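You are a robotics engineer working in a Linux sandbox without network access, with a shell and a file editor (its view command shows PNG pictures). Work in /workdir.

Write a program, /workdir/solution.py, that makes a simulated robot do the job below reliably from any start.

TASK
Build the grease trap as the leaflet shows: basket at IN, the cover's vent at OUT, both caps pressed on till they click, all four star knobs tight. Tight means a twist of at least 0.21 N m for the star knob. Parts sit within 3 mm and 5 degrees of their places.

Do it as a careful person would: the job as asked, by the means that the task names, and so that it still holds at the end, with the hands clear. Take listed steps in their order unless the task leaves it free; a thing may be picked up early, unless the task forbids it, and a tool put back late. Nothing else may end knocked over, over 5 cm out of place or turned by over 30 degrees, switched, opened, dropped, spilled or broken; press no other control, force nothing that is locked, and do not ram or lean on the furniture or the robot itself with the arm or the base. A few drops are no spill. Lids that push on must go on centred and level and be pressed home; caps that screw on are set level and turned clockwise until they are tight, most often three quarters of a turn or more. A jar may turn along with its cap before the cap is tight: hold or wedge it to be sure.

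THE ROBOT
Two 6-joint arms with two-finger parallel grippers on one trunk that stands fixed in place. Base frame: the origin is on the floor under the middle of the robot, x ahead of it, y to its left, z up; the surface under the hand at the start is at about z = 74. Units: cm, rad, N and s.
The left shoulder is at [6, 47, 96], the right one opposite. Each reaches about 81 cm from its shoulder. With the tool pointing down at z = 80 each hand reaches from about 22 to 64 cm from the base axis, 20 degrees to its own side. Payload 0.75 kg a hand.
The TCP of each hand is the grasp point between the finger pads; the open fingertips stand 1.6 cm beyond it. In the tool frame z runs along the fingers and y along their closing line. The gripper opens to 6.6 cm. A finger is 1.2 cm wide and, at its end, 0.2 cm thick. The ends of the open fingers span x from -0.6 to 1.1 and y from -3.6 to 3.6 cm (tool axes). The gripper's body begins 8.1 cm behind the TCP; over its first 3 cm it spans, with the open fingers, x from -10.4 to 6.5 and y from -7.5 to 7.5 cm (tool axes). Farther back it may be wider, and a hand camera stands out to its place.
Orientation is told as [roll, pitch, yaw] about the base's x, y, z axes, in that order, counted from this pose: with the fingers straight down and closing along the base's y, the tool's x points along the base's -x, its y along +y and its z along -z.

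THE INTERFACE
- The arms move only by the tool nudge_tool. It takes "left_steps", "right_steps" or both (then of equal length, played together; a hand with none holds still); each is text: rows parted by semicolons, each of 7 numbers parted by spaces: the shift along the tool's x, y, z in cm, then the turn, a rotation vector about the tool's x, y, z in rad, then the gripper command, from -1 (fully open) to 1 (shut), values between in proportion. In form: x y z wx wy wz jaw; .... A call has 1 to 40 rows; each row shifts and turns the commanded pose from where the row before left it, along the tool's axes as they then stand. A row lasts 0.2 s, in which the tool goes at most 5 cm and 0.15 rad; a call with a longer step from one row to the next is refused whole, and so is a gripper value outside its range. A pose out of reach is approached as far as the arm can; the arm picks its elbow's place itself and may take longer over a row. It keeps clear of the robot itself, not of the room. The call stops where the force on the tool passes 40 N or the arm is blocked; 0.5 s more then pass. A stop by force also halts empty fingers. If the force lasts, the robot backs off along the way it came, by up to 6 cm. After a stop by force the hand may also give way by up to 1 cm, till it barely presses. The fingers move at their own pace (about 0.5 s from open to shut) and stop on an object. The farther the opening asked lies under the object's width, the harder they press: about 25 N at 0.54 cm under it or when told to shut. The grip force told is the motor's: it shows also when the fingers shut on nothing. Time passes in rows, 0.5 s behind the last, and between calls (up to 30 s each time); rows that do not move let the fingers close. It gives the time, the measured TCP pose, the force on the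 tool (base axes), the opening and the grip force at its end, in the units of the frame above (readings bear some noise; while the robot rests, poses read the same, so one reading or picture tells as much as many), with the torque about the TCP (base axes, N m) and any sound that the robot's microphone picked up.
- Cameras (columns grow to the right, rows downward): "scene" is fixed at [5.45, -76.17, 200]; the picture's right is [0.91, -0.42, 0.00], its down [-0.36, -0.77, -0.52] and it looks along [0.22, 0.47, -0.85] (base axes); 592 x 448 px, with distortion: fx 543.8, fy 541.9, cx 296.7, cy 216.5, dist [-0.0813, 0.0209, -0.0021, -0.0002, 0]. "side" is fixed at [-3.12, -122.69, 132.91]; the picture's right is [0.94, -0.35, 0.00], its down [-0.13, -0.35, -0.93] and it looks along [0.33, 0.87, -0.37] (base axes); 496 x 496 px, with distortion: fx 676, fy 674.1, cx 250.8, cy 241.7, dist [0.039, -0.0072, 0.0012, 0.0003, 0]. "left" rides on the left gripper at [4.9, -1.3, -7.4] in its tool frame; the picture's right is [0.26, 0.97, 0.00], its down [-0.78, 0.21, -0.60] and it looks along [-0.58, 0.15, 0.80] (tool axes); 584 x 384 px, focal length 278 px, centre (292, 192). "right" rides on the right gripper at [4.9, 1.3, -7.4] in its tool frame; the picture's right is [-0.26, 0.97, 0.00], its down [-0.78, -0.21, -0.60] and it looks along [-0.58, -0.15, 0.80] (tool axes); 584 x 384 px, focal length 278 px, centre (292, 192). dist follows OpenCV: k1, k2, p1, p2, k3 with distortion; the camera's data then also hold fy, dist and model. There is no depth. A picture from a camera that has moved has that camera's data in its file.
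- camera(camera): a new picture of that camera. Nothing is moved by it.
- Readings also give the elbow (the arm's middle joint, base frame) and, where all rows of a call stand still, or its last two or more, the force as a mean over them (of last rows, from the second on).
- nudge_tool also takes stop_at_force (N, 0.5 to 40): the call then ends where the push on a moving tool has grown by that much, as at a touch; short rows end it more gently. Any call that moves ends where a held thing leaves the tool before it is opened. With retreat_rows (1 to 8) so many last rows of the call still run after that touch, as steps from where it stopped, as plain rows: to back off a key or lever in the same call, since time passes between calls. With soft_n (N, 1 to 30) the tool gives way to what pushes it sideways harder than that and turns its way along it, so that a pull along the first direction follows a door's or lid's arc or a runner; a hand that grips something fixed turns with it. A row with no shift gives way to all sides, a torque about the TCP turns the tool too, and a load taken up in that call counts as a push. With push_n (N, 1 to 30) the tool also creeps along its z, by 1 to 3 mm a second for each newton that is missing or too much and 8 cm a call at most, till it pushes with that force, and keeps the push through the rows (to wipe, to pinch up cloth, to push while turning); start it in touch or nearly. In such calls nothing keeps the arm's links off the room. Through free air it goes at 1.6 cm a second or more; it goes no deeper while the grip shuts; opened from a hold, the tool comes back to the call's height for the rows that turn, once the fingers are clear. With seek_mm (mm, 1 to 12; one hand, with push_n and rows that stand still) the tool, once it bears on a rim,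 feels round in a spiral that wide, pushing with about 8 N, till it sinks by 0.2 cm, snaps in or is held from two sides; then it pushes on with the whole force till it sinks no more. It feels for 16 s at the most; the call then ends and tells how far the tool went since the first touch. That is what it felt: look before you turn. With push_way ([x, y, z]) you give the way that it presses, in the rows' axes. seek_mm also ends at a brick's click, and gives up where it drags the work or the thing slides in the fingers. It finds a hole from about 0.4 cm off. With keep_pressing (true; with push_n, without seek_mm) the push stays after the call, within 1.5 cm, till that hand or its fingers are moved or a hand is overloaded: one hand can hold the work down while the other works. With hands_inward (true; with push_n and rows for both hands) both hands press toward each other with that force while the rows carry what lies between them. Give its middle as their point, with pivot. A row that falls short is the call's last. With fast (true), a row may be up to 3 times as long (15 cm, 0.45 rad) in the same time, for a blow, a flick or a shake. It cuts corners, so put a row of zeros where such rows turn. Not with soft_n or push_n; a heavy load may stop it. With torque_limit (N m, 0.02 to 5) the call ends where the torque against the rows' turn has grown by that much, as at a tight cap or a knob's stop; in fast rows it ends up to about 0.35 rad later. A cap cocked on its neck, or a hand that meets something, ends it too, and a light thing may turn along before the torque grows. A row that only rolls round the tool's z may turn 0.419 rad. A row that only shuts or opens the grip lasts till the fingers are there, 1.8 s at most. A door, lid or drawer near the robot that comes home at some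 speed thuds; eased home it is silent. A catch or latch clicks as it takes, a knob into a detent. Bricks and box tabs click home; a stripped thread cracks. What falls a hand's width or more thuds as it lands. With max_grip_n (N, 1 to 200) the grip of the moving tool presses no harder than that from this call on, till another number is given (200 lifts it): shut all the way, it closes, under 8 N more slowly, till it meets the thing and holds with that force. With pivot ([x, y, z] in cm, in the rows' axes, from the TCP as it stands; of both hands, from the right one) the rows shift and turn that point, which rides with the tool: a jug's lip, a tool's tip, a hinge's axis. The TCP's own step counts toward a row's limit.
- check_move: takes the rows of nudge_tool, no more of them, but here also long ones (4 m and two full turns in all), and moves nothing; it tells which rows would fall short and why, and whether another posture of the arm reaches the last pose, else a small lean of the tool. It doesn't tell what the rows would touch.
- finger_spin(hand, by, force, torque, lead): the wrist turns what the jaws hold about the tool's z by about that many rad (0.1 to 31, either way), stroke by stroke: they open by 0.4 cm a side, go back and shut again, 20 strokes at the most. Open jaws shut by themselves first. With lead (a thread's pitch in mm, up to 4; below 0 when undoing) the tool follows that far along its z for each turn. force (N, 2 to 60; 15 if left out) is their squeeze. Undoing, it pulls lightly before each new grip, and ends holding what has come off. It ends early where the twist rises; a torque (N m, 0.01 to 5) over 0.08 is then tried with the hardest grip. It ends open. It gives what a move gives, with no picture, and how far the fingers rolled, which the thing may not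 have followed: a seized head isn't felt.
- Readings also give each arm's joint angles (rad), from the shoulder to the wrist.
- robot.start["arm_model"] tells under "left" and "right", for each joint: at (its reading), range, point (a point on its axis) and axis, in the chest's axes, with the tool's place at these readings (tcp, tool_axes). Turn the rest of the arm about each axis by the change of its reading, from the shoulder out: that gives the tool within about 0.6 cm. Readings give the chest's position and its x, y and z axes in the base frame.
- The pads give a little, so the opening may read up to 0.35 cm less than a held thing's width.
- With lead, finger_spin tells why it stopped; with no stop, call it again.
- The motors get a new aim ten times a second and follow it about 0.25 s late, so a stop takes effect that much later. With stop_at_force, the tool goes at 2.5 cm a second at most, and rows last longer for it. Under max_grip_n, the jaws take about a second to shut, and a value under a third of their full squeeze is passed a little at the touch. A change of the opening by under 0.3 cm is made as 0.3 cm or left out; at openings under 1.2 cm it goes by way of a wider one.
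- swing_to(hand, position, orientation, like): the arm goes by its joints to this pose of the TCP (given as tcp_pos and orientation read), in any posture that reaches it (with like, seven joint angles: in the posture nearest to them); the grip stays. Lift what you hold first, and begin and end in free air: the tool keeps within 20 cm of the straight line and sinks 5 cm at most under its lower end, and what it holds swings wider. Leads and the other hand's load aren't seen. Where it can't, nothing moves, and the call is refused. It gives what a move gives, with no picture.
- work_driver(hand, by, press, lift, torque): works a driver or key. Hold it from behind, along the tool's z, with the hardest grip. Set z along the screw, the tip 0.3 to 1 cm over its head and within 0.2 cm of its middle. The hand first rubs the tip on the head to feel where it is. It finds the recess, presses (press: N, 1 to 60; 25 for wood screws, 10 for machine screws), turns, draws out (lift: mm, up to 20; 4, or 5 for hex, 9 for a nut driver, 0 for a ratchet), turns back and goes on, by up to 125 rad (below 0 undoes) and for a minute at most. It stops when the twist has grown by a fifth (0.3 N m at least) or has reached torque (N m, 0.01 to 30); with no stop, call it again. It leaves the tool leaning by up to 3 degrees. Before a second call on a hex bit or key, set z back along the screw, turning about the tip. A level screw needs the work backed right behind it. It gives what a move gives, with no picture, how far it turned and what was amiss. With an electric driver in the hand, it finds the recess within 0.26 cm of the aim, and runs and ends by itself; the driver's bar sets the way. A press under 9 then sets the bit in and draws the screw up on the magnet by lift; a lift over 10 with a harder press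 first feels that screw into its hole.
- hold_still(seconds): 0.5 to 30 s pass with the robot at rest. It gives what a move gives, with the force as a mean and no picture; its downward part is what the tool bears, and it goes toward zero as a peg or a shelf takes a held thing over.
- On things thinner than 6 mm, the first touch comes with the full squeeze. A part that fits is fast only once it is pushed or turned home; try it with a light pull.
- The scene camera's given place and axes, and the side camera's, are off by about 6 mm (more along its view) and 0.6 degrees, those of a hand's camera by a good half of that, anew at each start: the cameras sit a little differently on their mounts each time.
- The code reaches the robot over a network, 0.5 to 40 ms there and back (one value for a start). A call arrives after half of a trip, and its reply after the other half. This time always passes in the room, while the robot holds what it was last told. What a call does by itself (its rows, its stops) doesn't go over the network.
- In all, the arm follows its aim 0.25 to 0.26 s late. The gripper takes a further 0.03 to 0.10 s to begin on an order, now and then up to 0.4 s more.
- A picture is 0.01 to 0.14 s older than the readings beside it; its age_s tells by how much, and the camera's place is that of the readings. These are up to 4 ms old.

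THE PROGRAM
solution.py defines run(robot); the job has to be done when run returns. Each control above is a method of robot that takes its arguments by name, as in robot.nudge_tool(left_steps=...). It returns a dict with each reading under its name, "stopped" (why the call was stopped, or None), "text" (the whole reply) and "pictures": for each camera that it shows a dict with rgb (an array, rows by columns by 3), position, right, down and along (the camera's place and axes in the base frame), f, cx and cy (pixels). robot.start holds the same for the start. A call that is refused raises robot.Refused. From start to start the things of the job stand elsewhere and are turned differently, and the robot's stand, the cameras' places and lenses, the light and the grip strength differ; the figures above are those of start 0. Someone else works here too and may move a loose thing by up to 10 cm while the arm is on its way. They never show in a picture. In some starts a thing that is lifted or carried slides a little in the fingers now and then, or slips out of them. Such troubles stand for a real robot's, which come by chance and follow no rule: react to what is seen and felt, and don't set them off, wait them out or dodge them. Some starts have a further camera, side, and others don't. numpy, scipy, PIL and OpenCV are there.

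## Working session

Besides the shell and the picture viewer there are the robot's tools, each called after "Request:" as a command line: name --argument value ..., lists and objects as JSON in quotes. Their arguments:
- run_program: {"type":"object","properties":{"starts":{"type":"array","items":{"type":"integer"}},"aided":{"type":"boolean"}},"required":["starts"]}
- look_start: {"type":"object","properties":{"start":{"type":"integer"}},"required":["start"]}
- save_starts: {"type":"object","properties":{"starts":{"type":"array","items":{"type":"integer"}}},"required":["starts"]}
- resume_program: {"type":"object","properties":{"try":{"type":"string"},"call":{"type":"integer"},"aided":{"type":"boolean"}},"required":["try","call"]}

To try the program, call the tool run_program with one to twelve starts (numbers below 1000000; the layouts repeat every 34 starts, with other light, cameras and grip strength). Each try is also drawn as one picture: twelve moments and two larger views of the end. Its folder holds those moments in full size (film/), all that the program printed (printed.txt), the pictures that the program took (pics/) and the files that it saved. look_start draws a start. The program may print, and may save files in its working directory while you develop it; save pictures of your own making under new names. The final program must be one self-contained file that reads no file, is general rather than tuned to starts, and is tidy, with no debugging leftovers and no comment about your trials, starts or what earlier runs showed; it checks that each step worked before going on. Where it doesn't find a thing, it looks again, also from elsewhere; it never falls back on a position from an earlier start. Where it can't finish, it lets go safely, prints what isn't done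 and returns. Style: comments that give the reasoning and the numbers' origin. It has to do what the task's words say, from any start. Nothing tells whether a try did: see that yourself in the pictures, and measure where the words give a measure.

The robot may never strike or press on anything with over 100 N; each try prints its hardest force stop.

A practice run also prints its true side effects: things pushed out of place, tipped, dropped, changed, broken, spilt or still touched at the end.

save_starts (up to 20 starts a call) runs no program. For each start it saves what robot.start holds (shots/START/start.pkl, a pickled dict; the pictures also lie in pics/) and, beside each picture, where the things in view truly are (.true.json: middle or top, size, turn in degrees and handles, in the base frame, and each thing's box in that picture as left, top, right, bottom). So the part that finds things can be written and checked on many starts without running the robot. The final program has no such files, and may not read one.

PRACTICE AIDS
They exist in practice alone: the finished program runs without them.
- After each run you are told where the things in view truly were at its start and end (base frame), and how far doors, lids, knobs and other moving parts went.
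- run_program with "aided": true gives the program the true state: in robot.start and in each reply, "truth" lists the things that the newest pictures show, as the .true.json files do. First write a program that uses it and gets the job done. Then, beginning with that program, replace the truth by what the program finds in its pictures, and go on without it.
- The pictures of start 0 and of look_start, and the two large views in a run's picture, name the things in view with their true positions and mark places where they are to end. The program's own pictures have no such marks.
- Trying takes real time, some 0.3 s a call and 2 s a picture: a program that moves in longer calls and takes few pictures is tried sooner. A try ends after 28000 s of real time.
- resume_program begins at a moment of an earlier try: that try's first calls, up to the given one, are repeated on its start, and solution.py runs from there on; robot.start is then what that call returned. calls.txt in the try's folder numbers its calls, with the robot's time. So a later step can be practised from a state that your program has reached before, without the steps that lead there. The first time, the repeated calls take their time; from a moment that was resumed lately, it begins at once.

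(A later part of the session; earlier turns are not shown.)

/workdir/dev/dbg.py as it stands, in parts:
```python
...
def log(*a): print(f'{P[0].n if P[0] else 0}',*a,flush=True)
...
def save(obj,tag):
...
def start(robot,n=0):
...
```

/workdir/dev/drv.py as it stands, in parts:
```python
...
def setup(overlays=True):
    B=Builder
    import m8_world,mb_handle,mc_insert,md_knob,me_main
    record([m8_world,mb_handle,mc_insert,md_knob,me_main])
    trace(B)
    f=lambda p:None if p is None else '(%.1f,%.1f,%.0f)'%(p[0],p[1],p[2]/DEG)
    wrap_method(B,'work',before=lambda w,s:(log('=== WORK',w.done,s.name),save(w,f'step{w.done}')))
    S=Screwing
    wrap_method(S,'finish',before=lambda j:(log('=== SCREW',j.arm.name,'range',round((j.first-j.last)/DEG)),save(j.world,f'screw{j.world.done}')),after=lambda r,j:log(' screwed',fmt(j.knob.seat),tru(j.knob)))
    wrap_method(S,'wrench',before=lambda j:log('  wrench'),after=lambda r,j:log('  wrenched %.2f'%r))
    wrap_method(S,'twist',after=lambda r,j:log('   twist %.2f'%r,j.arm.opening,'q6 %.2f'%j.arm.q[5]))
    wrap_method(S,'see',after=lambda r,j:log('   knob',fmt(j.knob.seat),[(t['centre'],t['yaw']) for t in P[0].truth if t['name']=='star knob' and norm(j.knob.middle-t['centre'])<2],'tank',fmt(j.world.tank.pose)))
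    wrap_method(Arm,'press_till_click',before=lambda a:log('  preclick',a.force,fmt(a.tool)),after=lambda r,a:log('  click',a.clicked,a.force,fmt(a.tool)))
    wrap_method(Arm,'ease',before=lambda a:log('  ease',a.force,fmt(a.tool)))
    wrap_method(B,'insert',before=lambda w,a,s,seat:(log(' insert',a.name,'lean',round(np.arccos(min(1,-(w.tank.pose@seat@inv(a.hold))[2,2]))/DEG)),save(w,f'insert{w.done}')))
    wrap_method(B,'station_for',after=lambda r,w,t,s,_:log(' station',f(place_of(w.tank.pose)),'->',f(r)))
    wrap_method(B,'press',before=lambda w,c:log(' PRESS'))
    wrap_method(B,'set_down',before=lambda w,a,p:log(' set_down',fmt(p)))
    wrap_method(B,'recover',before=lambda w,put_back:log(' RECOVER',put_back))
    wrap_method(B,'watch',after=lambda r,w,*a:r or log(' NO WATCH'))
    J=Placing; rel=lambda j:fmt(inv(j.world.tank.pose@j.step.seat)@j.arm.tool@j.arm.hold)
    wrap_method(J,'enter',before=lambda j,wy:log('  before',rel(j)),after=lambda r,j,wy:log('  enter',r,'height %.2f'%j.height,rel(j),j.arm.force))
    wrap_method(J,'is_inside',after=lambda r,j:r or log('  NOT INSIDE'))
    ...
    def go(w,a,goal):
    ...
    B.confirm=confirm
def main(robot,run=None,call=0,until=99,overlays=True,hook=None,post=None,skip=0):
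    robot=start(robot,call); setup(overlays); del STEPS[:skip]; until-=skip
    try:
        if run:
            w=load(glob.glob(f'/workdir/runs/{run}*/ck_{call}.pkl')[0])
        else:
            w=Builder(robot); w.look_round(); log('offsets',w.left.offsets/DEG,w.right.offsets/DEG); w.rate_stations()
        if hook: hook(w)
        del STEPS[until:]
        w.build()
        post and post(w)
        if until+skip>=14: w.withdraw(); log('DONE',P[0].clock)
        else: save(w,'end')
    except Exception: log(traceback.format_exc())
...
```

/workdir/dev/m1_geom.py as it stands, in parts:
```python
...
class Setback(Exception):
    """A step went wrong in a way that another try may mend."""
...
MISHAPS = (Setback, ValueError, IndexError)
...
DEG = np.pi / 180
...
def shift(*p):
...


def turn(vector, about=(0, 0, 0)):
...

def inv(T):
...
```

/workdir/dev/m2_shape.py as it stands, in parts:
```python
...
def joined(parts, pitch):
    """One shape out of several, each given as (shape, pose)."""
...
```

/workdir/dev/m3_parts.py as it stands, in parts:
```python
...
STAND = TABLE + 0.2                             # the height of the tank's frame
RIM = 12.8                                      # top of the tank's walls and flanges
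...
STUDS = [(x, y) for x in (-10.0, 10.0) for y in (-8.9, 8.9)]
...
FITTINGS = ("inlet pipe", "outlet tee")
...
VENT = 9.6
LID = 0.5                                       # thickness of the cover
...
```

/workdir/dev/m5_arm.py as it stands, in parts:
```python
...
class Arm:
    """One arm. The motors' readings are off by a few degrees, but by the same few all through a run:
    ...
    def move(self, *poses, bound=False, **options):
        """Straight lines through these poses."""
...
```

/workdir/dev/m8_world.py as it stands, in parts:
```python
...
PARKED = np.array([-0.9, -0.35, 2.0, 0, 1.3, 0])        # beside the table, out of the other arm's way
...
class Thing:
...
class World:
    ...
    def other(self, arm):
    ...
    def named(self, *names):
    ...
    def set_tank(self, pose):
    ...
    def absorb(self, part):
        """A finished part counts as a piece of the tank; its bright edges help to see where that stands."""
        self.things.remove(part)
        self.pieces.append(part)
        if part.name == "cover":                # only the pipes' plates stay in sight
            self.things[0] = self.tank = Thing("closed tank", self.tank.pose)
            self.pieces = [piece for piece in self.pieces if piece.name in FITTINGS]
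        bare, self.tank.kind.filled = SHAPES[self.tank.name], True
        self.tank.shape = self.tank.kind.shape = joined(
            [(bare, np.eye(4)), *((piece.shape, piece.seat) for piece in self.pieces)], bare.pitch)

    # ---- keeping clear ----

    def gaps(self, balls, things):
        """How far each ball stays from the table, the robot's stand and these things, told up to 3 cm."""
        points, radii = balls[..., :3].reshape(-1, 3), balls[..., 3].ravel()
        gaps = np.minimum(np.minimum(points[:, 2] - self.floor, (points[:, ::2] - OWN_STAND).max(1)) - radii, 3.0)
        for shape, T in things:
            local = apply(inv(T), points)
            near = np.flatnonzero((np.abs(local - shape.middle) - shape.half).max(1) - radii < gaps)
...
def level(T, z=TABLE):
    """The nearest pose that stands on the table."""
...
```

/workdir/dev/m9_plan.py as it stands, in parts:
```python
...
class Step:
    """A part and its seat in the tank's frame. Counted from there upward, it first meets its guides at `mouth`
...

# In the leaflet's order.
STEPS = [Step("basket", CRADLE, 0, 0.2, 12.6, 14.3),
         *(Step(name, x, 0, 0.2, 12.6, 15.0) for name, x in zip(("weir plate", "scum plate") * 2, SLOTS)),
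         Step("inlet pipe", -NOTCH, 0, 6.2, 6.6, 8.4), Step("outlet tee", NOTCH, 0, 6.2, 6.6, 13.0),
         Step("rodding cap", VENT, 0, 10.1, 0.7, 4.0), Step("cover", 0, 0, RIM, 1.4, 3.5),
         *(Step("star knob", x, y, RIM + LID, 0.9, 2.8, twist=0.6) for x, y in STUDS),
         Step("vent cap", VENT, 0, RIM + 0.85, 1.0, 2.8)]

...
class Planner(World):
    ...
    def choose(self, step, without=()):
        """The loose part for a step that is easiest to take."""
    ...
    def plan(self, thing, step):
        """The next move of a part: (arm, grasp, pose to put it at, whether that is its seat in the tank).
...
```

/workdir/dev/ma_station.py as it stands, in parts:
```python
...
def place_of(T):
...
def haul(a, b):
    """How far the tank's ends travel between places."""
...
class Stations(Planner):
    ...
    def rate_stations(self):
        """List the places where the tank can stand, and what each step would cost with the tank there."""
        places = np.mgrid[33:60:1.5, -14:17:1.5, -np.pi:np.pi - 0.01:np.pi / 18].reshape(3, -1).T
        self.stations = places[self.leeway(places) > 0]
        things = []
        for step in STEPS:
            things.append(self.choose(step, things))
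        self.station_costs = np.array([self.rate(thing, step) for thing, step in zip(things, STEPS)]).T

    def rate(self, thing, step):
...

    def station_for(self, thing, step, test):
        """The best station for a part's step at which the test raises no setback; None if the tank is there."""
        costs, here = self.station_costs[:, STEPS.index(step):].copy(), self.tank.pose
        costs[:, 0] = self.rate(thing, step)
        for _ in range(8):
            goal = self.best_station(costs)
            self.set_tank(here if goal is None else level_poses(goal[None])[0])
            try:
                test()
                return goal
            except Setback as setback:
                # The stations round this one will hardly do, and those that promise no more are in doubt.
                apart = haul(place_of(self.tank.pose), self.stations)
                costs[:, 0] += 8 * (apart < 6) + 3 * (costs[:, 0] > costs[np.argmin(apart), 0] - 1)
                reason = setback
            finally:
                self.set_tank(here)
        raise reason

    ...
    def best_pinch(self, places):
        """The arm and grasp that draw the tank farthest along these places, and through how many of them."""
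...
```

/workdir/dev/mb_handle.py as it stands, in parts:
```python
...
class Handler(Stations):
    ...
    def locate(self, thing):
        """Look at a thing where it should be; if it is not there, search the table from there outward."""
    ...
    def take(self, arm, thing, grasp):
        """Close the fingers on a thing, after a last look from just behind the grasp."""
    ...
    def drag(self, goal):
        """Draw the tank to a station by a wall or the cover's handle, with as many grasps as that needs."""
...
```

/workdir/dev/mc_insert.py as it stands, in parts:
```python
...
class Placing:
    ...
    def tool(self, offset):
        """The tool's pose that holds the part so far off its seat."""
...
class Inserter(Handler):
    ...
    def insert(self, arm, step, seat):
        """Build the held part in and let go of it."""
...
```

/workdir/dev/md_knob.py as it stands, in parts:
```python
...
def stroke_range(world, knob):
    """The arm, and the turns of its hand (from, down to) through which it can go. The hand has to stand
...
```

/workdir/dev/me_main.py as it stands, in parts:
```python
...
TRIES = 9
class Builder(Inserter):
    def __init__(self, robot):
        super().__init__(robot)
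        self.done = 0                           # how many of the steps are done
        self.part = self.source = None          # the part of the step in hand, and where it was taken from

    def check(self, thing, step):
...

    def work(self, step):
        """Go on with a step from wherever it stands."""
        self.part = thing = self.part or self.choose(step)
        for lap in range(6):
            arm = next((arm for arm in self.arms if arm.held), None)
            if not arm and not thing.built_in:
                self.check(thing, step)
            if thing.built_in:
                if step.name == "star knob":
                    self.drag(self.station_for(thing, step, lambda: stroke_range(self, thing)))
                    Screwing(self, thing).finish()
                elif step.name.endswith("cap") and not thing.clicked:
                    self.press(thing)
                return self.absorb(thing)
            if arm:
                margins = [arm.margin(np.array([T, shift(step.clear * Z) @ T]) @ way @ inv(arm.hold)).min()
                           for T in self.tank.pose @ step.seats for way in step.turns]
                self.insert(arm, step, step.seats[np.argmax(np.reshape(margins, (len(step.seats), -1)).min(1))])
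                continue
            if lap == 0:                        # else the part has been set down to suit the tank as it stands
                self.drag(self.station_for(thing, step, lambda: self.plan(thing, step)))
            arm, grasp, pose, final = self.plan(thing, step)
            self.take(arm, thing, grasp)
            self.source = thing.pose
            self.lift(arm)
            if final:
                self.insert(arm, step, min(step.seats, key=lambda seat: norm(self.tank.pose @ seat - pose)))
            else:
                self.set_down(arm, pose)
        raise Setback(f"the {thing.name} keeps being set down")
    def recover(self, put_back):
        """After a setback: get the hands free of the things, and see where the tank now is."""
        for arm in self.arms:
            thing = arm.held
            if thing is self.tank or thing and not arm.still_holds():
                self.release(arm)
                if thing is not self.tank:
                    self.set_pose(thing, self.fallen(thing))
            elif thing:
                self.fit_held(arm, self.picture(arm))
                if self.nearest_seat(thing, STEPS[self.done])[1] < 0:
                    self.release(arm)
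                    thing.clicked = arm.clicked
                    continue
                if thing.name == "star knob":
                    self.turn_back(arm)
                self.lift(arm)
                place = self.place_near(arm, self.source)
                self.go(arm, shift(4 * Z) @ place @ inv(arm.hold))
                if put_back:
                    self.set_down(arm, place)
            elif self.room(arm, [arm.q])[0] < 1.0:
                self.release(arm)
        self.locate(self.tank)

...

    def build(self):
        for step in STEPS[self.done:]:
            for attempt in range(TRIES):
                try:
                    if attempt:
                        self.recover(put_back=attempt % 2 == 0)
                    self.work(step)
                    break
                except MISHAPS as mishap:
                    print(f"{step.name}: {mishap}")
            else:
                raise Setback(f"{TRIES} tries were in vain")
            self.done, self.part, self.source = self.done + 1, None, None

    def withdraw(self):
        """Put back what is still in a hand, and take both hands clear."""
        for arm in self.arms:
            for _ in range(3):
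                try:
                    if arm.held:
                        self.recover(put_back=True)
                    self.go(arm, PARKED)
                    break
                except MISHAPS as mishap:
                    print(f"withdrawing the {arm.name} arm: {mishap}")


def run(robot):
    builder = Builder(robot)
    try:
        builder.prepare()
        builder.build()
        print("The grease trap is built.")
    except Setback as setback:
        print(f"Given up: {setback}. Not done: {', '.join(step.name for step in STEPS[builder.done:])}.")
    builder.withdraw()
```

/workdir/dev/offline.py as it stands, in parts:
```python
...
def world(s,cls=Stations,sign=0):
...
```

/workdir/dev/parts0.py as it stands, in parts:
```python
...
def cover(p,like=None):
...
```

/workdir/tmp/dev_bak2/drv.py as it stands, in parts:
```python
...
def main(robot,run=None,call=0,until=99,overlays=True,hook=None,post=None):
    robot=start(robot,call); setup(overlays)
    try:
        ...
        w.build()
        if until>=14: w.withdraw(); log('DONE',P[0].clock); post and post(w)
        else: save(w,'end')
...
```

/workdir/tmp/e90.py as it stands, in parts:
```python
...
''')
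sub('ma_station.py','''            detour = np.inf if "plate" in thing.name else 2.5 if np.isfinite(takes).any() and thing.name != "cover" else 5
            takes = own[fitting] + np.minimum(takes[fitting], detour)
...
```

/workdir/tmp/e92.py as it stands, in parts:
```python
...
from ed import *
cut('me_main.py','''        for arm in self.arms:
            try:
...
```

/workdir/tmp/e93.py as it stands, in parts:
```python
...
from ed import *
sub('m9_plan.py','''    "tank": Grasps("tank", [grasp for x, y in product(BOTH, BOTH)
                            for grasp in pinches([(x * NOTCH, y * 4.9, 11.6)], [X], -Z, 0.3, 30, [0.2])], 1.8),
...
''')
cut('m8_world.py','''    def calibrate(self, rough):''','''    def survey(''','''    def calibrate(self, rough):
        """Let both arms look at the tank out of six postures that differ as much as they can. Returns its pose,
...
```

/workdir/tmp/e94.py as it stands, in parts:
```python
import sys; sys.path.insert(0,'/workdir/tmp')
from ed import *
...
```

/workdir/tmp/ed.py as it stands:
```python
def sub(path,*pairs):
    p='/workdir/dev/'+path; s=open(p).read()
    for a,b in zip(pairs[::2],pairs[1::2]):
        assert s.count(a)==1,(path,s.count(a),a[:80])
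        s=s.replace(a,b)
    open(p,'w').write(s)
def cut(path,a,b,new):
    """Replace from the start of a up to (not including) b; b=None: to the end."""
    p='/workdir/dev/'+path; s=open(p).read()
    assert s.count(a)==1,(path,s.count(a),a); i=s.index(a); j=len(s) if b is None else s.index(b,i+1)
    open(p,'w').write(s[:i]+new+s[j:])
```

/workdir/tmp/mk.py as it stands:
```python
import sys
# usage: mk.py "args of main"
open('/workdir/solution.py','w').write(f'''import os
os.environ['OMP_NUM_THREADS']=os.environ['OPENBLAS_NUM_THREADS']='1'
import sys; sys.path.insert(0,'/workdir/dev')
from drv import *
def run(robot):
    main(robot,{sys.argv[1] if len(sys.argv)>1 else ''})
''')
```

```bash
cd /workdir; export OMP_NUM_THREADS=1; cat > tmp/e100.py <<'E'
from ed import *
cut('m8_world.py','''        if part.name == "cover":                # only the pipes''','''    # ---- keeping clear ----''','''        self.join_pieces()

    def join_pieces(self):
        closed = any(piece.name == "cover" for piece in self.pieces)
        tank = self.tank = self.things[0] = Thing("closed tank" if closed else "tank", self.tank.pose)
        in_sight = [(piece.shape, piece.seat) for piece in self.pieces
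                    if not closed or piece.name in (*FITTINGS, "star knob", "vent cap")]
        tank.shape = tank.kind.shape = joined([(tank.shape, np.eye(4)), *in_sight], tank.shape.pitch)
        tank.kind.filled = True

    def cover_is_loose(self):
        """Whether the cover is on, but no knob is tight yet."""
        return [piece.name for piece in self.pieces[-1:]] == ["cover"]

''')
sub('m9_plan.py','''# In the leaflet's order.
''','''COVER = Step("cover", 0, 0, RIM, 1.4, 3.5)
KNOBS = [Step("star knob", x, y, RIM + LID, 0.9, 2.8, twist=0.6) for x, y in STUDS]
# In the leaflet's order.
''','''         Step("rodding cap", VENT, 0, 10.1, 0.7, 4.0), Step("cover", 0, 0, RIM, 1.4, 3.5),
         *(Step("star knob", x, y, RIM + LID, 0.9, 2.8, twist=0.6) for x, y in STUDS),
         Step("vent cap", VENT, 0, RIM + 0.85, 1.0, 2.8)]''','''         Step("rodding cap", VENT, 0, 10.1, 0.7, 4.0), COVER, *KNOBS, Step("vent cap", VENT, 0, RIM + 0.85, 1.0, 2.8)]''')
sub('ma_station.py','''        self.station_costs = np.array([self.rate(thing, step) for thing, step in zip(things, STEPS)]).T
''','''        self.station_costs = {step: self.rate(thing, step) for thing, step in zip(things, STEPS)}
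''','''    def station_for(self, thing, step, test):
        """The best station for a part's step at which the test raises no setback; None if the tank is there."""
        costs, here = self.station_costs[:, STEPS.index(step):].copy(), self.tank.pose
        costs[:, 0] = self.rate(thing, step)
''','''    def in_handy_order(self, knobs):
        """These knobs' steps, beginning with the studs that are best reached as the tank stands."""
        knob, here = self.choose(knobs[0]), np.argmin(haul(place_of(self.tank.pose), self.stations))
        self.station_costs.update({step: self.rate(knob, step) for step in knobs})
        return sorted(knobs, key=lambda step: self.station_costs[step][here])

    def station_for(self, thing, steps, test):
        """The best station for a part and the first of these steps at which the test raises no setback;
        None if the tank is there."""
        costs = np.array([self.rate(thing, steps[0]), *(self.station_costs[step] for step in steps[1:])]).T
        here, away = self.tank.pose, haul(place_of(self.tank.pose), self.stations)
        # A loose cover can ride up on its studs if the tank is drawn by it. So one knob is to follow it on the spot.
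        if COVER in steps:
            costs[:, steps.index(COVER)] += 1.5 * np.min([self.station_costs[step] for step in KNOBS], 0)
        costs[:, 0] += 6 * (away > away.min()) * self.cover_is_loose()
''')
sub('me_main.py','''        self.done = 0                           # how many of the steps are done
        self.part = self.source = None          # the part of the step in hand, and where it was taken from
''','''        self.todo = list(STEPS)
        self.part = self.source = None          # the part of the step in hand, and where it was taken from
        self.doubts_cover = False               # whether the tank has been drawn by the loose cover
''','''    def work(self, step):
''','''    def bring_tank(self, thing, test):
        """Draw the tank to where the step in hand can be done."""
        goal = self.station_for(thing, self.todo, test)
        self.doubts_cover = goal is not None and self.cover_is_loose() and not thing.built_in
        self.drag(goal)
        if self.doubts_cover:
            raise Setback("the loose cover has to be checked again")

    def reopen(self):
        """Go back to the cover's step, which begins with a look at how the cover lies."""
        self.part, self.source, self.doubts_cover = self.pieces.pop(), None, False
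        self.part.built_in = False
        self.things.append(self.part)
        self.join_pieces()
        self.set_tank(level(self.tank.pose, STAND))
        self.todo.insert(0, COVER)

    def work(self, step):
''','''                if step.name == "star knob":
                    self.drag(self.station_for(thing, step, lambda: stroke_range(self, thing)))
''','''                if step in KNOBS:
                    self.bring_tank(thing, lambda: stroke_range(self, thing))
''','''                self.drag(self.station_for(thing, step, lambda: self.plan(thing, step)))
''','''                self.bring_tank(thing, lambda: self.plan(thing, step))
''','STEPS[self.done])[1]','self.todo[0])[1]','''                self.release(arm)
        self.locate(self.tank)
''','''                self.release(arm)
        if all(cover.seat is None for cover in self.named("cover")):        # else the cover hides the tank
            self.locate(self.tank)
        if self.doubts_cover:
            self.reopen()
''','STEPS[builder.done:]','builder.todo')
cut('me_main.py','''    def build(self):''','''    def withdraw(self):''','''    def build(self):
        setbacks = dict.fromkeys(STEPS, 0)
        while self.todo:
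            step = self.todo[0]
            try:
                if setbacks[step]:
                    self.recover(put_back=setbacks[step] % 2 == 0)
                self.work(self.todo[0])
                self.todo, self.part, self.source = self.todo[1:], None, None
                if self.todo and self.todo[0] in KNOBS:             # the leaflet leaves their order free
                    self.todo[:-1] = self.in_handy_order(self.todo[:-1])
            except MISHAPS as mishap:
                print(f"{step.name}: {mishap}")
                setbacks[step] += 1
                if setbacks[step] == TRIES:
                    raise Setback(f"{TRIES} tries were in vain") from None

''')
sub('drv.py',"(log('=== WORK',w.done,s.name),save(w,f'step{w.done}'))","(log('=== WORK',14-len(w.todo),s.name,s.seat[:2,3]),save(w,f'step{14-len(w.todo)}'))",
"f'screw{j.world.done}'","f'screw{14-len(j.world.todo)}'","f'insert{w.done}'","f'insert{14-len(w.todo)}'",
"""    robot=start(robot,call); setup(overlays); del STEPS[:skip]; until-=skip
""","""    robot=start(robot,call); setup(overlays); del STEPS[:skip]
    wk=Builder.work
    def work(w,s):
        if 14-len(w.todo)>=until: raise Until()
        return wk(w,s)
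    Builder.work=work
""","""        del STEPS[until:]
        w.build()
""","""        try: w.build()
        except Until: pass
""","if until+skip>=14:","if until>=14:","def main(","class Until(BaseException): pass\ndef main(")
E
cd tmp; python e100.py; cd ..; cat >> dev/drv.py <<'E'
def covertest(w,lift=1.6):
    """Force a drag by the loose cover, with the hand rising on the way."""
    import ma_station
    st={'n':0}; sf=Builder.station_for; fo=Arm.follow
    def station_for(w,t,steps,test):
        if w.cover_is_loose() and st['n']==0:
            st['n']=1; here=place_of(w.tank.pose); d=haul(here,w.stations)
            c=np.min([w.station_costs[s] for s in KNOBS],0)+np.abs(d-9)
            return w.stations[np.argmin(c)]
        return sf(w,t,steps,test)
    Builder.station_for=station_for
    rel=Builder.release
    def release(w,a):
        if a.held is w.tank and w.cover_is_loose() and st['n']==1:
            st['n']=2; T=w.tank.pose=a.tool@a.hold
            end=int(os.getcwd().split('start')[-1])%3-1
            M=T@(turn(end*5*DEG*Y,about=(end*10,0,RIM)) if end else shift(1.7*Z))@inv(T)
            a.move(M@a.tool,pace=1.0); a.move(T@shift(0.5*X if end==0 else 0.3*Y)@(turn(end*0.03*Z,about=(end*10,0,0)))@inv(T)@a.tool,pace=1.0); a.move(shift(-0.3*Z)@a.tool); log('  UNSEATED',end)
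        rel(w,a)
    Builder.release=release
E
python tmp/mk.py "skip=8,until=10,hook=covertest"; sed -n 1,75p dev/me_main.py; grep -n "MISHAPS =" -B3 -A3 dev/m*_*.py
```

```text
from md_knob import *
# ======================================================================================
# The job.
# ======================================================================================
TRIES = 9


class Builder(Inserter):
    def __init__(self, robot):
        super().__init__(robot)
        self.todo = list(STEPS)
        self.part = self.source = None          # the part of the step in hand, and where it was taken from
        self.doubts_cover = False               # whether the tank has been drawn by the loose cover

    def check(self, thing, step):
        """See how a part stands; one that is about its seat is measured against the tank."""
        def is_built_in():
            if thing.seat is not None and self.nearest_seat(thing, step)[1] < 1.5:
                self.confirm(thing, step, self.close_views(thing))
            return thing.built_in

        if not is_built_in():
            self.locate(thing)
            is_built_in()

    def bring_tank(self, thing, test):
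        """Draw the tank to where the step in hand can be done."""
        goal = self.station_for(thing, self.todo, test)
        self.doubts_cover = goal is not None and self.cover_is_loose() and not thing.built_in
        self.drag(goal)
        if self.doubts_cover:
            raise Setback("the loose cover has to be checked again")

    def reopen(self):
        """Go back to the cover's step, which begins with a look at how the cover lies."""
        self.part, self.source, self.doubts_cover = self.pieces.pop(), None, False
        self.part.built_in = False
        self.things.append(self.part)
        self.join_pieces()
        self.set_tank(level(self.tank.pose, STAND))
        self.todo.insert(0, COVER)

    def work(self, step):
        """Go on with a step from wherever it stands."""
        self.part = thing = self.part or self.choose(step)
        for lap in range(6):
            arm = next((arm for arm in self.arms if arm.held), None)
            if not arm and not thing.built_in:
                self.check(thing, step)
            if thing.built_in:
                if step in KNOBS:
                    self.bring_tank(thing, lambda: stroke_range(self, thing))
                    Screwing(self, thing).finish()
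                elif step.name.endswith("cap") and not thing.clicked:
                    self.press(thing)
                return self.absorb(thing)
            if arm:
                margins = [arm.margin(np.array([T, shift(step.clear * Z) @ T]) @ way @ inv(arm.hold)).min()
                           for T in self.tank.pose @ step.seats for way in step.turns]
                self.insert(arm, step, step.seats[np.argmax(np.reshape(margins, (len(step.seats), -1)).min(1))])
                continue
            if lap == 0:                        # else the part has been set down to suit the tank as it stands
                self.bring_tank(thing, lambda: self.plan(thing, step))
            arm, grasp, pose, final = self.plan(thing, step)
            self.take(arm, thing, grasp)
            self.source = thing.pose
            self.lift(arm)
            if final:
                self.insert(arm, step, min(step.seats, key=lambda seat: norm(self.tank.pose @ seat - pose)))
            else:
                self.set_down(arm, pose)
        raise Setback(f"the {thing.name} keeps being set down")

    def recover(self, put_back):
        """After a setback: get the hands free of the things, and see where the tank now is."""
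dev/m1_geom.py-16-
dev/m1_geom.py-17-
dev/m1_geom.py-18-# A picture that shows nothing, or a choice among no candidates, comes up as one of the latter two.
dev/m1_geom.py:19:MISHAPS = (Setback, ValueError, IndexError)
dev/m1_geom.py-20-
dev/m1_geom.py-21-
dev/m1_geom.py-22-# ======================================================================================
```

```bash
cd /workdir; export OMP_NUM_THREADS=1; cat > tmp/e101.py <<'E'
from ed import *
sub('me_main.py','''    def bring_tank(self, thing, test):
        """Draw the tank to where the step in hand can be done."""
''','''    def tank_is_hidden(self):
        """Under a cover that lies on it but is not in place, the tank can be neither seen nor pinched."""
        return any(cover.seat is not None for cover in self.named("cover"))

    def bring_tank(self, thing, test):
        """Draw the tank to where the step in hand can be done."""
''','''            if lap == 0:                        # else the part has been set down to suit the tank as it stands
''','''            if lap == 0 and not self.tank_is_hidden():      # later the part lies so as to suit the tank as it stands
''','''        if all(cover.seat is None for cover in self.named("cover")):        # else the cover hides the tank
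''','''        if not self.tank_is_hidden():
''')
E
cd tmp; python e101.py; cd ..; python -c "
import sys; sys.path.insert(0,'dev'); import drv"
```

```text
(no output)
```

Request:
run_program --starts '[234,235,236,237]' --aided true

```text
start 234: the program ran to its end; ended at 678 s after 264 calls; force stops 0; side effects: none; picture: runs/051_start234/film.png
truly, at the start (base frame, cm): grease trap tank middle [53.0, -2.3, 81.2], turned -27.0 degrees; strainer basket middle [60.2, -42.4, 80.7], turned 114.0 degrees; weir plate middle [62.5, -23.4, 80.9], turned -90.0 degrees; scum plate middle [62.5, -30.6, 80.9], turned -90.0 degrees; weir plate middle [62.5, -27.0, 80.9], turned -90.0 degrees; scum plate middle [62.5, -34.2, 80.9], turned -90.0 degrees; inlet pipe middle [46.0, -25.9, 79.2], turned -90.0 degrees; outlet tee middle [41.0, -32.9, 77.7], turned 90.0 degrees; grease trap cover middle [59.7, 29.4, 76.8], turned -90.0 degrees; rodding cap middle [41.7, 24.9, 75.9], turned -180.0 degrees; star knob middle [48.9, 49.9, 74.8], turned 101.0 degrees; star knob middle [41.4, 49.5, 74.8], turned 162.0 degrees; star knob middle [46.7, 33.8, 75.6], turned -180.0 degrees; star knob middle [41.8, 37.2, 75.6], turned -25.0 degrees; vent cap middle [39.0, 15.3, 75.4], turned 12.0 degrees; lid board middle [54.2, 29.4, 74.4], turned -90.0 degrees
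truly, at the end (base frame, cm): grease trap tank middle [47.7, -3.4, 81.2], turned -88.0 degrees; strainer basket middle [60.2, -42.4, 80.7], turned 114.0 degrees; weir plate middle [62.5, -23.4, 80.9], turned -90.0 degrees; scum plate middle [62.5, -30.6, 80.9], turned -90.0 degrees; weir plate middle [62.5, -27.0, 80.9], turned -90.0 degrees; scum plate middle [62.5, -34.2, 80.9], turned -90.0 degrees; inlet pipe middle [46.0, -25.9, 79.2], turned -90.0 degrees; outlet tee middle [41.0, -32.9, 77.7], turned 90.0 degrees; grease trap cover middle [47.7, -3.4, 89.0], turned -89.0 degrees; rodding cap middle [41.7, 24.9, 75.9], turned -180.0 degrees; star knob middle [48.9, 49.9, 74.8], turned 101.0 degrees; star knob middle [41.4, 49.5, 74.8], turned 162.0 degrees; star knob middle [46.7, 33.8, 75.6], turned -180.0 degrees; star knob middle [38.5, 6.3, 88.3], turned -67.0 degrees; vent cap middle [39.0, 15.3, 75.4], turned 12.0 degrees; lid board middle [54.2, 29.4, 74.4], turned -90.0 degrees

start 235: the program ran to its end; ended at 752 s after 305 calls; force stops 0; side effects: none; picture: runs/051_start235/film.png
truly, at the start (base frame, cm): grease trap tank middle [54.2, -5.2, 81.2], turned -86.0 degrees; strainer basket middle [72.5, -42.8, 80.5], turned 149.0 degrees; weir plate middle [61.3, -23.1, 80.9], turned -89.0 degrees; scum plate middle [61.4, -30.3, 80.9], turned -89.0 degrees; weir plate middle [61.3, -26.7, 80.9], turned -89.0 degrees; scum plate middle [61.4, -33.9, 80.9], turned -89.0 degrees; inlet pipe middle [44.8, -25.8, 79.2], turned -89.0 degrees; outlet tee middle [45.1, -55.0, 76.3], turned -42.0 degrees; grease trap cover middle [69.0, 27.9, 76.8], turned 107.0 degrees; rodding cap middle [40.5, 25.3, 75.9], turned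 76.0 degrees; star knob middle [48.3, 47.0, 74.8], turned 42.0 degrees; star knob middle [38.3, 42.0, 75.2], turned -96.0 degrees; star knob middle [46.9, 37.7, 75.6], turned 106.0 degrees; star knob middle [40.1, 36.4, 75.6], turned 50.0 degrees; vent cap middle [44.5, 19.0, 75.6], turned 180.0 degrees; trap parts board middle [53.9, -33.7, 79.1], turned -89.0 degrees
truly, at the end (base frame, cm): grease trap tank middle [51.9, 2.3, 81.2], turned -29.0 degrees; strainer basket middle [72.5, -42.8, 80.5], turned 149.0 degrees; weir plate middle [61.3, -23.1, 80.9], turned -89.0 degrees; scum plate middle [61.4, -30.3, 80.9], turned -89.0 degrees; weir plate middle [61.3, -26.7, 80.9], turned -89.0 degrees; scum plate middle [61.4, -33.9, 80.9], turned -89.0 degrees; inlet pipe middle [44.8, -25.8, 79.2], turned -89.0 degrees; outlet tee middle [45.1, -55.0, 76.3], turned -42.0 degrees; grease trap cover middle [52.0, 2.4, 89.0], turned -29.0 degrees; rodding cap middle [40.5, 25.3, 75.9], turned 76.0 degrees; star knob middle [48.3, 47.0, 74.8], turned 42.0 degrees; star knob middle [38.3, 42.0, 75.2], turned -96.0 degrees; star knob middle [46.9, 37.7, 75.6], turned 106.0 degrees; star knob middle [47.4, 14.9, 88.3], turned -10.0 degrees; vent cap middle [44.5, 19.0, 75.6], turned 180.0 degrees; lid board middle [55.0, 30.0, 74.4], turned -90.0 degrees

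start 236: the program ran to its end; ended at 670 s after 267 calls; force stops 0; side effects: none; picture: runs/051_start236/film.png
truly, at the start (base frame, cm): grease trap tank middle [42.0, -7.7, 81.2], turned -27.0 degrees; strainer basket middle [49.0, -47.7, 80.7], turned -98.0 degrees; weir plate middle [52.5, -28.4, 80.9], turned -90.0 degrees; scum plate middle [52.5, -35.6, 80.9], turned -90.0 degrees; weir plate middle [52.5, -32.0, 80.9], turned -90.0 degrees; scum plate middle [52.5, -39.2, 80.9], turned -90.0 degrees; inlet pipe middle [36.0, -30.9, 79.2], turned -90.0 degrees; outlet tee middle [36.1, -50.7, 77.7], turned -25.0 degrees; grease trap cover middle [50.5, 25.0, 76.8], turned -90.0 degrees; rodding cap middle [33.7, 17.2, 75.9], turned -56.0 degrees; star knob middle [40.6, 44.2, 74.8], turned 167.0 degrees; star knob middle [30.0, 40.0, 75.1], turned -56.0 degrees; star knob middle [36.4, 27.0, 75.6], turned 40.0 degrees; star knob middle [31.3, 29.4, 75.6], turned 180.0 degrees; vent cap middle [35.1, 11.4, 75.6], turned 89.0 degrees; lid board middle [45.0, 25.0, 74.4], turned -90.0 degrees
truly, at the end (base frame, cm): grease trap tank middle [43.9, -5.7, 81.2], turned -79.0 degrees; strainer basket middle [49.0, -47.7, 80.7], turned -98.0 degrees; weir plate middle [52.5, -28.4, 80.9], turned -90.0 degrees; scum plate middle [52.5, -35.6, 80.9], turned -90.0 degrees; weir plate middle [52.5, -32.0, 80.9], turned -90.0 degrees; scum plate middle [52.5, -39.2, 80.9], turned -90.0 degrees; inlet pipe middle [36.0, -30.9, 79.2], turned -90.0 degrees; outlet tee middle [36.1, -50.7, 77.7], turned -25.0 degrees; grease trap cover middle [44.0, -5.8, 89.0], turned -79.0 degrees; rodding cap middle [33.7, 17.2, 75.9], turned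 -56.0 degrees; star knob middle [33.3, 2.5, 88.3], turned 98.0 degrees; star knob middle [30.0, 40.0, 75.1], turned -56.0 degrees; star knob middle [36.4, 27.0, 75.6], turned 40.0 degrees; star knob middle [31.3, 29.4, 75.6], turned 180.0 degrees; vent cap middle [35.1, 11.4, 75.6], turned 89.0 degrees; lid board middle [45.0, 25.0, 74.4], turned -90.0 degrees

start 237: the program ran to its end; ended at 662 s after 256 calls; force stops 0; side effects: none; picture: runs/051_start237/film.png
truly, at the start (base frame, cm): grease trap tank middle [43.0, 1.2, 81.2], turned 32.0 degrees; strainer basket middle [49.7, -41.7, 80.7], turned 127.0 degrees; weir plate middle [52.5, -18.4, 80.9], turned -90.0 degrees; scum plate middle [52.5, -25.6, 80.9], turned -90.0 degrees; weir plate middle [52.5, -22.0, 80.9], turned -90.0 degrees; scum plate middle [52.5, -29.2, 80.9], turned -90.0 degrees; inlet pipe middle [36.0, -20.9, 79.2], turned -90.0 degrees; outlet tee middle [33.7, -44.0, 77.1], turned -113.0 degrees; grease trap cover middle [50.5, 35.0, 76.8], turned -90.0 degrees; rodding cap middle [28.1, 29.9, 75.6], turned -168.0 degrees; star knob middle [36.4, 48.3, 75.6], turned -37.0 degrees; star knob middle [31.3, 46.0, 75.6], turned 180.0 degrees; star knob middle [36.9, 37.6, 75.6], turned -123.0 degrees; star knob middle [31.3, 39.4, 75.6], turned 180.0 degrees; vent cap middle [30.3, 22.2, 75.6], turned 3.0 degrees; trap parts board middle [45.0, -28.9, 79.1], turned -90.0 degrees
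truly, at the end (base frame, cm): grease trap tank middle [42.6, 3.7, 81.2], turned -21.0 degrees; strainer basket middle [49.7, -41.7, 80.7], turned 127.0 degrees; weir plate middle [52.5, -18.4, 80.9], turned -90.0 degrees; scum plate middle [52.5, -25.6, 80.9], turned -90.0 degrees; weir plate middle [52.5, -22.0, 80.9], turned -90.0 degrees; scum plate middle [52.5, -29.2, 80.9], turned -90.0 degrees; inlet pipe middle [36.0, -20.9, 79.2], turned -90.0 degrees; outlet tee middle [33.7, -44.0, 77.1], turned -113.0 degrees; grease trap cover middle [42.6, 3.7, 89.0], turned -21.0 degrees; rodding cap middle [28.1, 29.9, 75.6], turned -168.0 degrees; star knob middle [36.4, 15.5, 88.3], turned -115.0 degrees; star knob middle [31.3, 46.0, 75.6], turned 180.0 degrees; star knob middle [36.9, 37.6, 75.6], turned -123.0 degrees; star knob middle [31.3, 39.4, 75.6], turned 180.0 degrees; vent cap middle [30.3, 22.2, 75.6], turned 3.0 degrees; lid board middle [45.0, 35.0, 74.4], turned -90.0 degrees
```

```bash
cd /workdir; for d in runs/051_*; do echo "## $d"; sed -n '/WORK 9/,/SCREW/p' $d/out.txt | grep -v "sight\|held\|CK" | cut -c1-190 | head -32; done
```

```text
## runs/051_start234
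102 === WORK 9 star knob [-10.   -8.9]
106  rec star knob True (41.19 37.29 74.60 y-145.7 t0.0) E[-0.61  0.09 -0.2 ] Y-25 T0
111  rec closed tank True (46.82 -1.30 74.15 y-59.9 t0.1) E[-0.79  0.14 -0.02] Y-60 T0
112  take right closed tank 116
119   took 1.66 lean 20 E[-0.66 -0.01 -0.1 ] Y-60 T0
124   UNSEATED -1
124   release (1.11 0.14 0.20 y-2.6 t4.9) [7.2 7.5 4.9] 1.63
124   ease [7.2 7.5 4.9] (46.57 -3.20 90.45 y-92.3 t159.3)
131  rec closed tank True (46.77 -3.18 74.11 y-89.8 t0.1) E[-0.71  0.05 -0.06] Y-89 T0
star knob: the loose cover has to be checked again
131  RECOVER False
135  rec closed tank True (46.79 -3.15 74.14 y-89.8 t0.2) E[-0.68  0.09 -0.03] Y-89 T0
135 === WORK 8 cover [0. 0.]
139   confirm True 0.71 n1000 (-0.00 0.00 12.80 y0.0 t0.0) E[-0.67  0.09  0.01] Y-89 T0 | tank (46.72 -3.20 74.19 y-89.7 t0.5) E[-0.72  0.04  0.09] Y-89 T0
139  RECOVER False
143  rec closed tank True (46.75 -3.17 74.15 y-89.7 t0.1) E[-0.75  0.07 -0.02] Y-89 T0
143 === WORK 9 star knob [-10.   -8.9]
147  rec star knob False (41.19 37.29 74.60 y-145.7 t0.0) E[-5.51 -3.21 -0.2 ] Y-30 T0
154  rec star knob True (45.96 40.54 74.60 y30.0 t0.0) E[-0.74  0.04 -0.2 ] Y-30 T0
154  station (46.7,-3.2,-90) -> None
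154  take left star knob 41
158   took 2.71 lean 0 E[-0.7   0.05 -0.13] Y-30 T0
159  insert left lean 0
165   stud [-10.   -8.9] (np.float64(0.13), 39)
177   catches True (-0.10 -0.04 0.56 y-37.4 t0.6) [ 6.9 -8.6  1.2] drift [0. 0.]
177   release (-9.91 -8.96 13.86 y82.6 t0.6) [ 6.9 -8.6  1.2] 2.71
177   ease [ 6.9 -8.6  1.2] (37.74 6.42 90.36 y116.1 t179.6)
182   confirm True 0.67 n254 (-9.93 -8.96 13.88 y82.6 t0.4) E[-0.61  0.16 -0.08] Y-66 T0 | tank (46.93 -3.39 74.19 y-88.3 t0.5) E[-0.72  0.03  0.02] Y-88 T0
182  station (46.9,-3.4,-88) -> None
182 === SCREW left range 325
## runs/051_start235
122 === WORK 9 star knob [-10.    8.9]
126  rec star knob True (39.91 36.07 74.75 y48.7 t0.0) E[-0.19 -0.33 -0.05] Y50 T0
131  rec closed tank True (47.60 4.11 74.20 y-10.8 t0.3) E[-0.44 -0.42  0.03] Y-10 T0
132  take left closed tank 31
136   took 1.62 lean 32 E[-0.49 -0.34  0.03] Y-10 T0
140   UNSEATED 0
140   release (-0.04 -0.04 1.07 y-0.1 t0.8) [-3.   1.9  1.5] 1.59
140   ease [-3.   1.9  1.5] (51.37 0.94 91.57 y155.8 t148.8)
147  rec closed tank True (51.01 -0.08 74.93 y-27.2 t3.9) E[-0.55 -0.47 -0.07] Y-27 T4
148  take left closed tank 5
153   took 1.56 lean 30 E[-0.51 -0.42 -0.04] Y-27 T4
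157   release (-0.35 1.13 -0.08 y-3.0 t0.1) [-6.8  3.4  1.6] 1.56
157   ease [-6.8  3.4  1.6] (51.79 2.11 91.06 y152.2 t149.4)
164  rec closed tank True (51.64 1.95 74.13 y-29.5 t0.0) E[-0.45 -0.45 -0.04] Y-29 T0
star knob: the loose cover has to be checked again
164  RECOVER False
168  rec closed tank True (51.60 1.99 74.19 y-29.5 t0.2) E[-0.46 -0.44  0.02] Y-29 T0
168 === WORK 8 cover [0. 0.]
172   confirm True 0.72 n894 (0.00 -0.00 12.80 y-0.0 t0.0) E[-0.46 -0.41 -0.04] Y-29 T0 | tank (51.66 1.98 74.14 y-29.5 t0.1) E[-0.35 -0.32  0.04] Y-29 T0
172  RECOVER False
176  rec closed tank True (51.59 1.99 74.20 y-29.5 t0.2) E[-0.47 -0.43  0.03] Y-29 T0
176 === WORK 9 star knob [-10.    8.9]
180  rec star knob True (39.89 36.07 74.75 y48.8 t0.0) E[-0.21 -0.33 -0.05] Y50 T0
180  station (51.6,2.0,-29) -> None
180  take left star knob 41
185   took 2.82 lean 0 E[-0.25 -0.34  0.02] Y50 T0
186  insert left lean 0
192   stud [-10.    8.9] (np.float64(0.27), 20)
212   catches True (-0.11 -0.03 0.65 y-33.5 t0.1) [ 1.6 -0.9 -2.5] drift [ 0.17 -0.23]
212   release (-10.03 8.79 13.95 y26.5 t0.1) [ 1.6 -0.9 -2.5] 2.79
212   ease [ 1.6 -0.9 -2.5] (46.61 14.77 90.35 y118.9 t179.2)
217   confirm True 0.70 n258 (-10.11 8.85 13.90 y26.9 t0.6) E[-0.26 -0.29  0.02] Y-1 T0 | tank (51.21 2.08 74.23 y-28.5 t0.3) E[-0.52 -0.38  0.06] Y-28 T0
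## runs/051_start236
101 === WORK 9 star knob [-10.   -8.9]
105  rec star knob True (40.53 44.24 73.98 y-73.1 t0.0) E[-0.07  0.04 -0.02] Y167 T0
109  rec closed tank True (34.62 -5.06 74.22 y-80.2 t0.2) E[-0.32  0.07  0.05] Y-80 T0
110  take right closed tank 16
116   took 1.56 lean 15 E[-0.45 -0.05 -0.03] Y-80 T0
122   UNSEATED 1
122   release (-0.33 0.15 0.25 y0.9 t4.7) [0.  3.1 1.3] 1.56
122   ease [0.  3.1 1.3] (43.83 -5.85 90.58 y-79.2 t160.6)
129  rec closed tank True (43.75 -5.73 74.18 y-79.1 t0.2) E[-0.29 -0.02  0.01] Y-79 T0
star knob: the loose cover has to be checked again
129  RECOVER False
133  rec closed tank True (43.74 -5.72 74.17 y-79.2 t0.2) E[-0.31 -0.02  0.  ] Y-79 T0
133 === WORK 8 cover [0. 0.]
137   confirm True 0.76 n930 (0.00 0.00 12.80 y0.0 t0.0) E[-0.27 -0.01 -0.01] Y-79 T0 | tank (43.68 -5.73 74.16 y-79.2 t0.5) E[-0.25 -0.02  0.06] Y-79 T0
137  RECOVER False
141  rec closed tank True (43.75 -5.73 74.16 y-79.1 t0.2) E[-0.31 -0.03 -0.01] Y-79 T0
141 === WORK 9 star knob [-10.   -8.9]
145  rec star knob True (40.50 44.18 73.87 y106.9 t0.0) E[-0.1  -0.02 -0.13] Y167 T0
145  station (43.7,-5.7,-79) -> None
145  take left star knob 196
149   took 2.72 lean 0 E[-0.11  0.05 -0.02] Y167 T0
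150  insert left lean 0
156   stud [-10.   -8.9] (np.float64(0.14), 23)
172   catches False (0.38 -0.75 1.86 y22.8 t0.9) [ 1.2 -2.2 -3.8] drift [0. 0.]
183   catches True (0.05 0.12 0.51 y-37.1 t0.6) [ 1.5 -2.  -2. ] drift [-0.09 -0.18]
183   release (-10.11 -8.98 13.81 y112.9 t0.6) [ 1.5 -2.  -2. ] 2.72
183   ease [ 1.5 -2.  -2. ] (32.95 2.75 90.36 y96.5 t179.3)
188   confirm True 0.71 n256 (-10.13 -8.98 13.84 y112.9 t0.5) E[-0.16 -0.05 -0.07] Y94 T0 | tank (43.71 -5.55 74.19 y-79.0 t0.1) E[-0.32  0.03  0.02] Y-79 T0
188  station (43.7,-5.5,-79) -> None
188 === SCREW left range 325
## runs/051_start237
102 === WORK 9 star knob [10.   8.9]
106  rec star knob True (35.78 48.40 74.74 y23.2 t0.0) E[-0.62  0.1  -0.06] Y-37 T0
111  rec closed tank True (39.10 7.29 74.19 y0.1 t0.0) E[-0.7   0.08  0.02] Y0 T0
112  take left closed tank 11
119   took 1.56 lean 7 E[-0.64  0.03 -0.01] Y0 T0
124   UNSEATED -1
124   release (1.14 0.04 0.30 y-1.7 t4.9) [-2.9  3.  -1.4] 1.56
124   ease [-2.9  3.  -1.4] (41.95 4.01 90.75 y158.3 t167.9)
131  rec closed tank True (41.85 3.98 74.23 y-21.0 t0.2) E[-0.73  0.02  0.06] Y-21 T0
star knob: the loose cover has to be checked again
131  RECOVER False
135  rec closed tank True (41.88 4.05 74.17 y-20.9 t0.0) E[-0.72  0.04 -0.  ] Y-21 T0
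135 === WORK 8 cover [0. 0.]
139   confirm True 0.65 n913 (0.00 0.00 12.80 y-0.0 t0.0) E[-0.7   0.04  0.03] Y-21 T0 | tank (41.87 4.00 74.20 y-20.9 t0.2) E[-0.72  0.02  0.1 ] Y-20 T0
139 === WORK 9 star knob [-10.    8.9]
143  rec star knob True (35.74 48.37 74.79 y23.3 t0.0) E[-0.66  0.07 -0.01] Y-37 T0
143  station (41.9,4.0,-21) -> None
143  take left star knob 125
147   took 2.82 lean 8 E[-0.68  0.07 -0.02] Y-37 T0
148  insert left lean 8
154   stud [-10.    8.9] (np.float64(0.11), 18)
174   catches False (0.51 0.23 1.89 y23.2 t1.2) [ 0.2 -0.6 -3.7] drift [ 0.12 -0.09]
181   catches True (-0.09 -0.09 0.56 y-37.4 t0.7) [-3.7  4.3  5.5] drift [ 0.13 -0.04]
181   release (-10.09 8.81 13.86 y-37.4 t0.7) [-3.7  4.3  5.5] 2.7
181   ease [-3.7  4.3  5.5] (35.67 15.90 90.31 y136.0 t167.9)
186   confirm True 0.62 n251 (-10.06 8.79 13.90 y-37.1 t0.5) E[-0.55  0.19 -0.03] Y-118 T0 | tank (41.91 4.05 74.21 y-21.0 t0.2) E[-0.71  0.1   0.04] Y-21 T0
186  station (41.9,4.0,-21) -> None
186 === SCREW left range 325
```

```bash
cd /workdir; export OMP_NUM_THREADS=1; cat runs/046_*/out.txt | grep " stud " | sed 's/.*float64(//; s/),/ /; s/)//' | sort -n | tr '\n' ';'; python - <<'E'
import sys; sys.path.insert(0,'/workdir/tmp')
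from ed import *
cut('drv.py','''    rel=Builder.release
    def release(w,a):
        if a.held is w.tank and w.cover''',None,'''    dr=Builder.drag
    def drag(w,goal):
        dr(w,goal)
        if w.cover_is_loose() and st['n']==1:
            st['n']=2; here=place_of(w.tank.pose)
            a,g,_=w.best_pinch(np.array([here,here+[0.3,0,0],here+[0.6,0,0],here+[0.9,0,0]])); w.go(w.other(a),PARKED); w.take(a,w.tank,g); T=w.tank.pose
            end=int(os.getcwd().split('start')[-1])%3-1
            M=T@(turn(end*8*DEG*Y,about=(end*10,0,RIM)) if end else shift(2.3*Z))@inv(T)
            a.move(M@a.tool,pace=1.0); a.move(T@(turn(end*0.04*Z,about=(end*10,0,0)) if end else shift(0.7,0.4,0))@inv(T)@a.tool,pace=1.0)
            a.move(shift(-0.6*Z)@a.tool); log('  UNSEATED',end); w.release(a)
    Builder.drag=drag
''')
E
python tmp/mk.py "skip=8,until=10,hook=covertest"
```

```text
0.02  18;0.04  31;0.05  17;0.06  17;0.07  18;0.08  34;0.1  31;0.11  31;0.11  32;0.13  18;0.13  34;0.14  16;0.14  25;0.16  19;0.17  18;0.18  19;0.19  39;0.21  18;0.21  28;0.22  20;0.23  48;0.25  24;0.28  10;0.28  26;0.28  44;0.29  25;0.3  45;0.31  16;0.31  24;0.31  54;0.32  26;0.32  28;0.33  63;0.34  40;0.35  14;0.37  24;0.38  26;0.38  28;0.4  26;0.4  50;0.41  26;0.41  29;0.43  46;0.44  31;0.46  39;0.47  56;0.52  47;0.53  28;0.62  47;
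```

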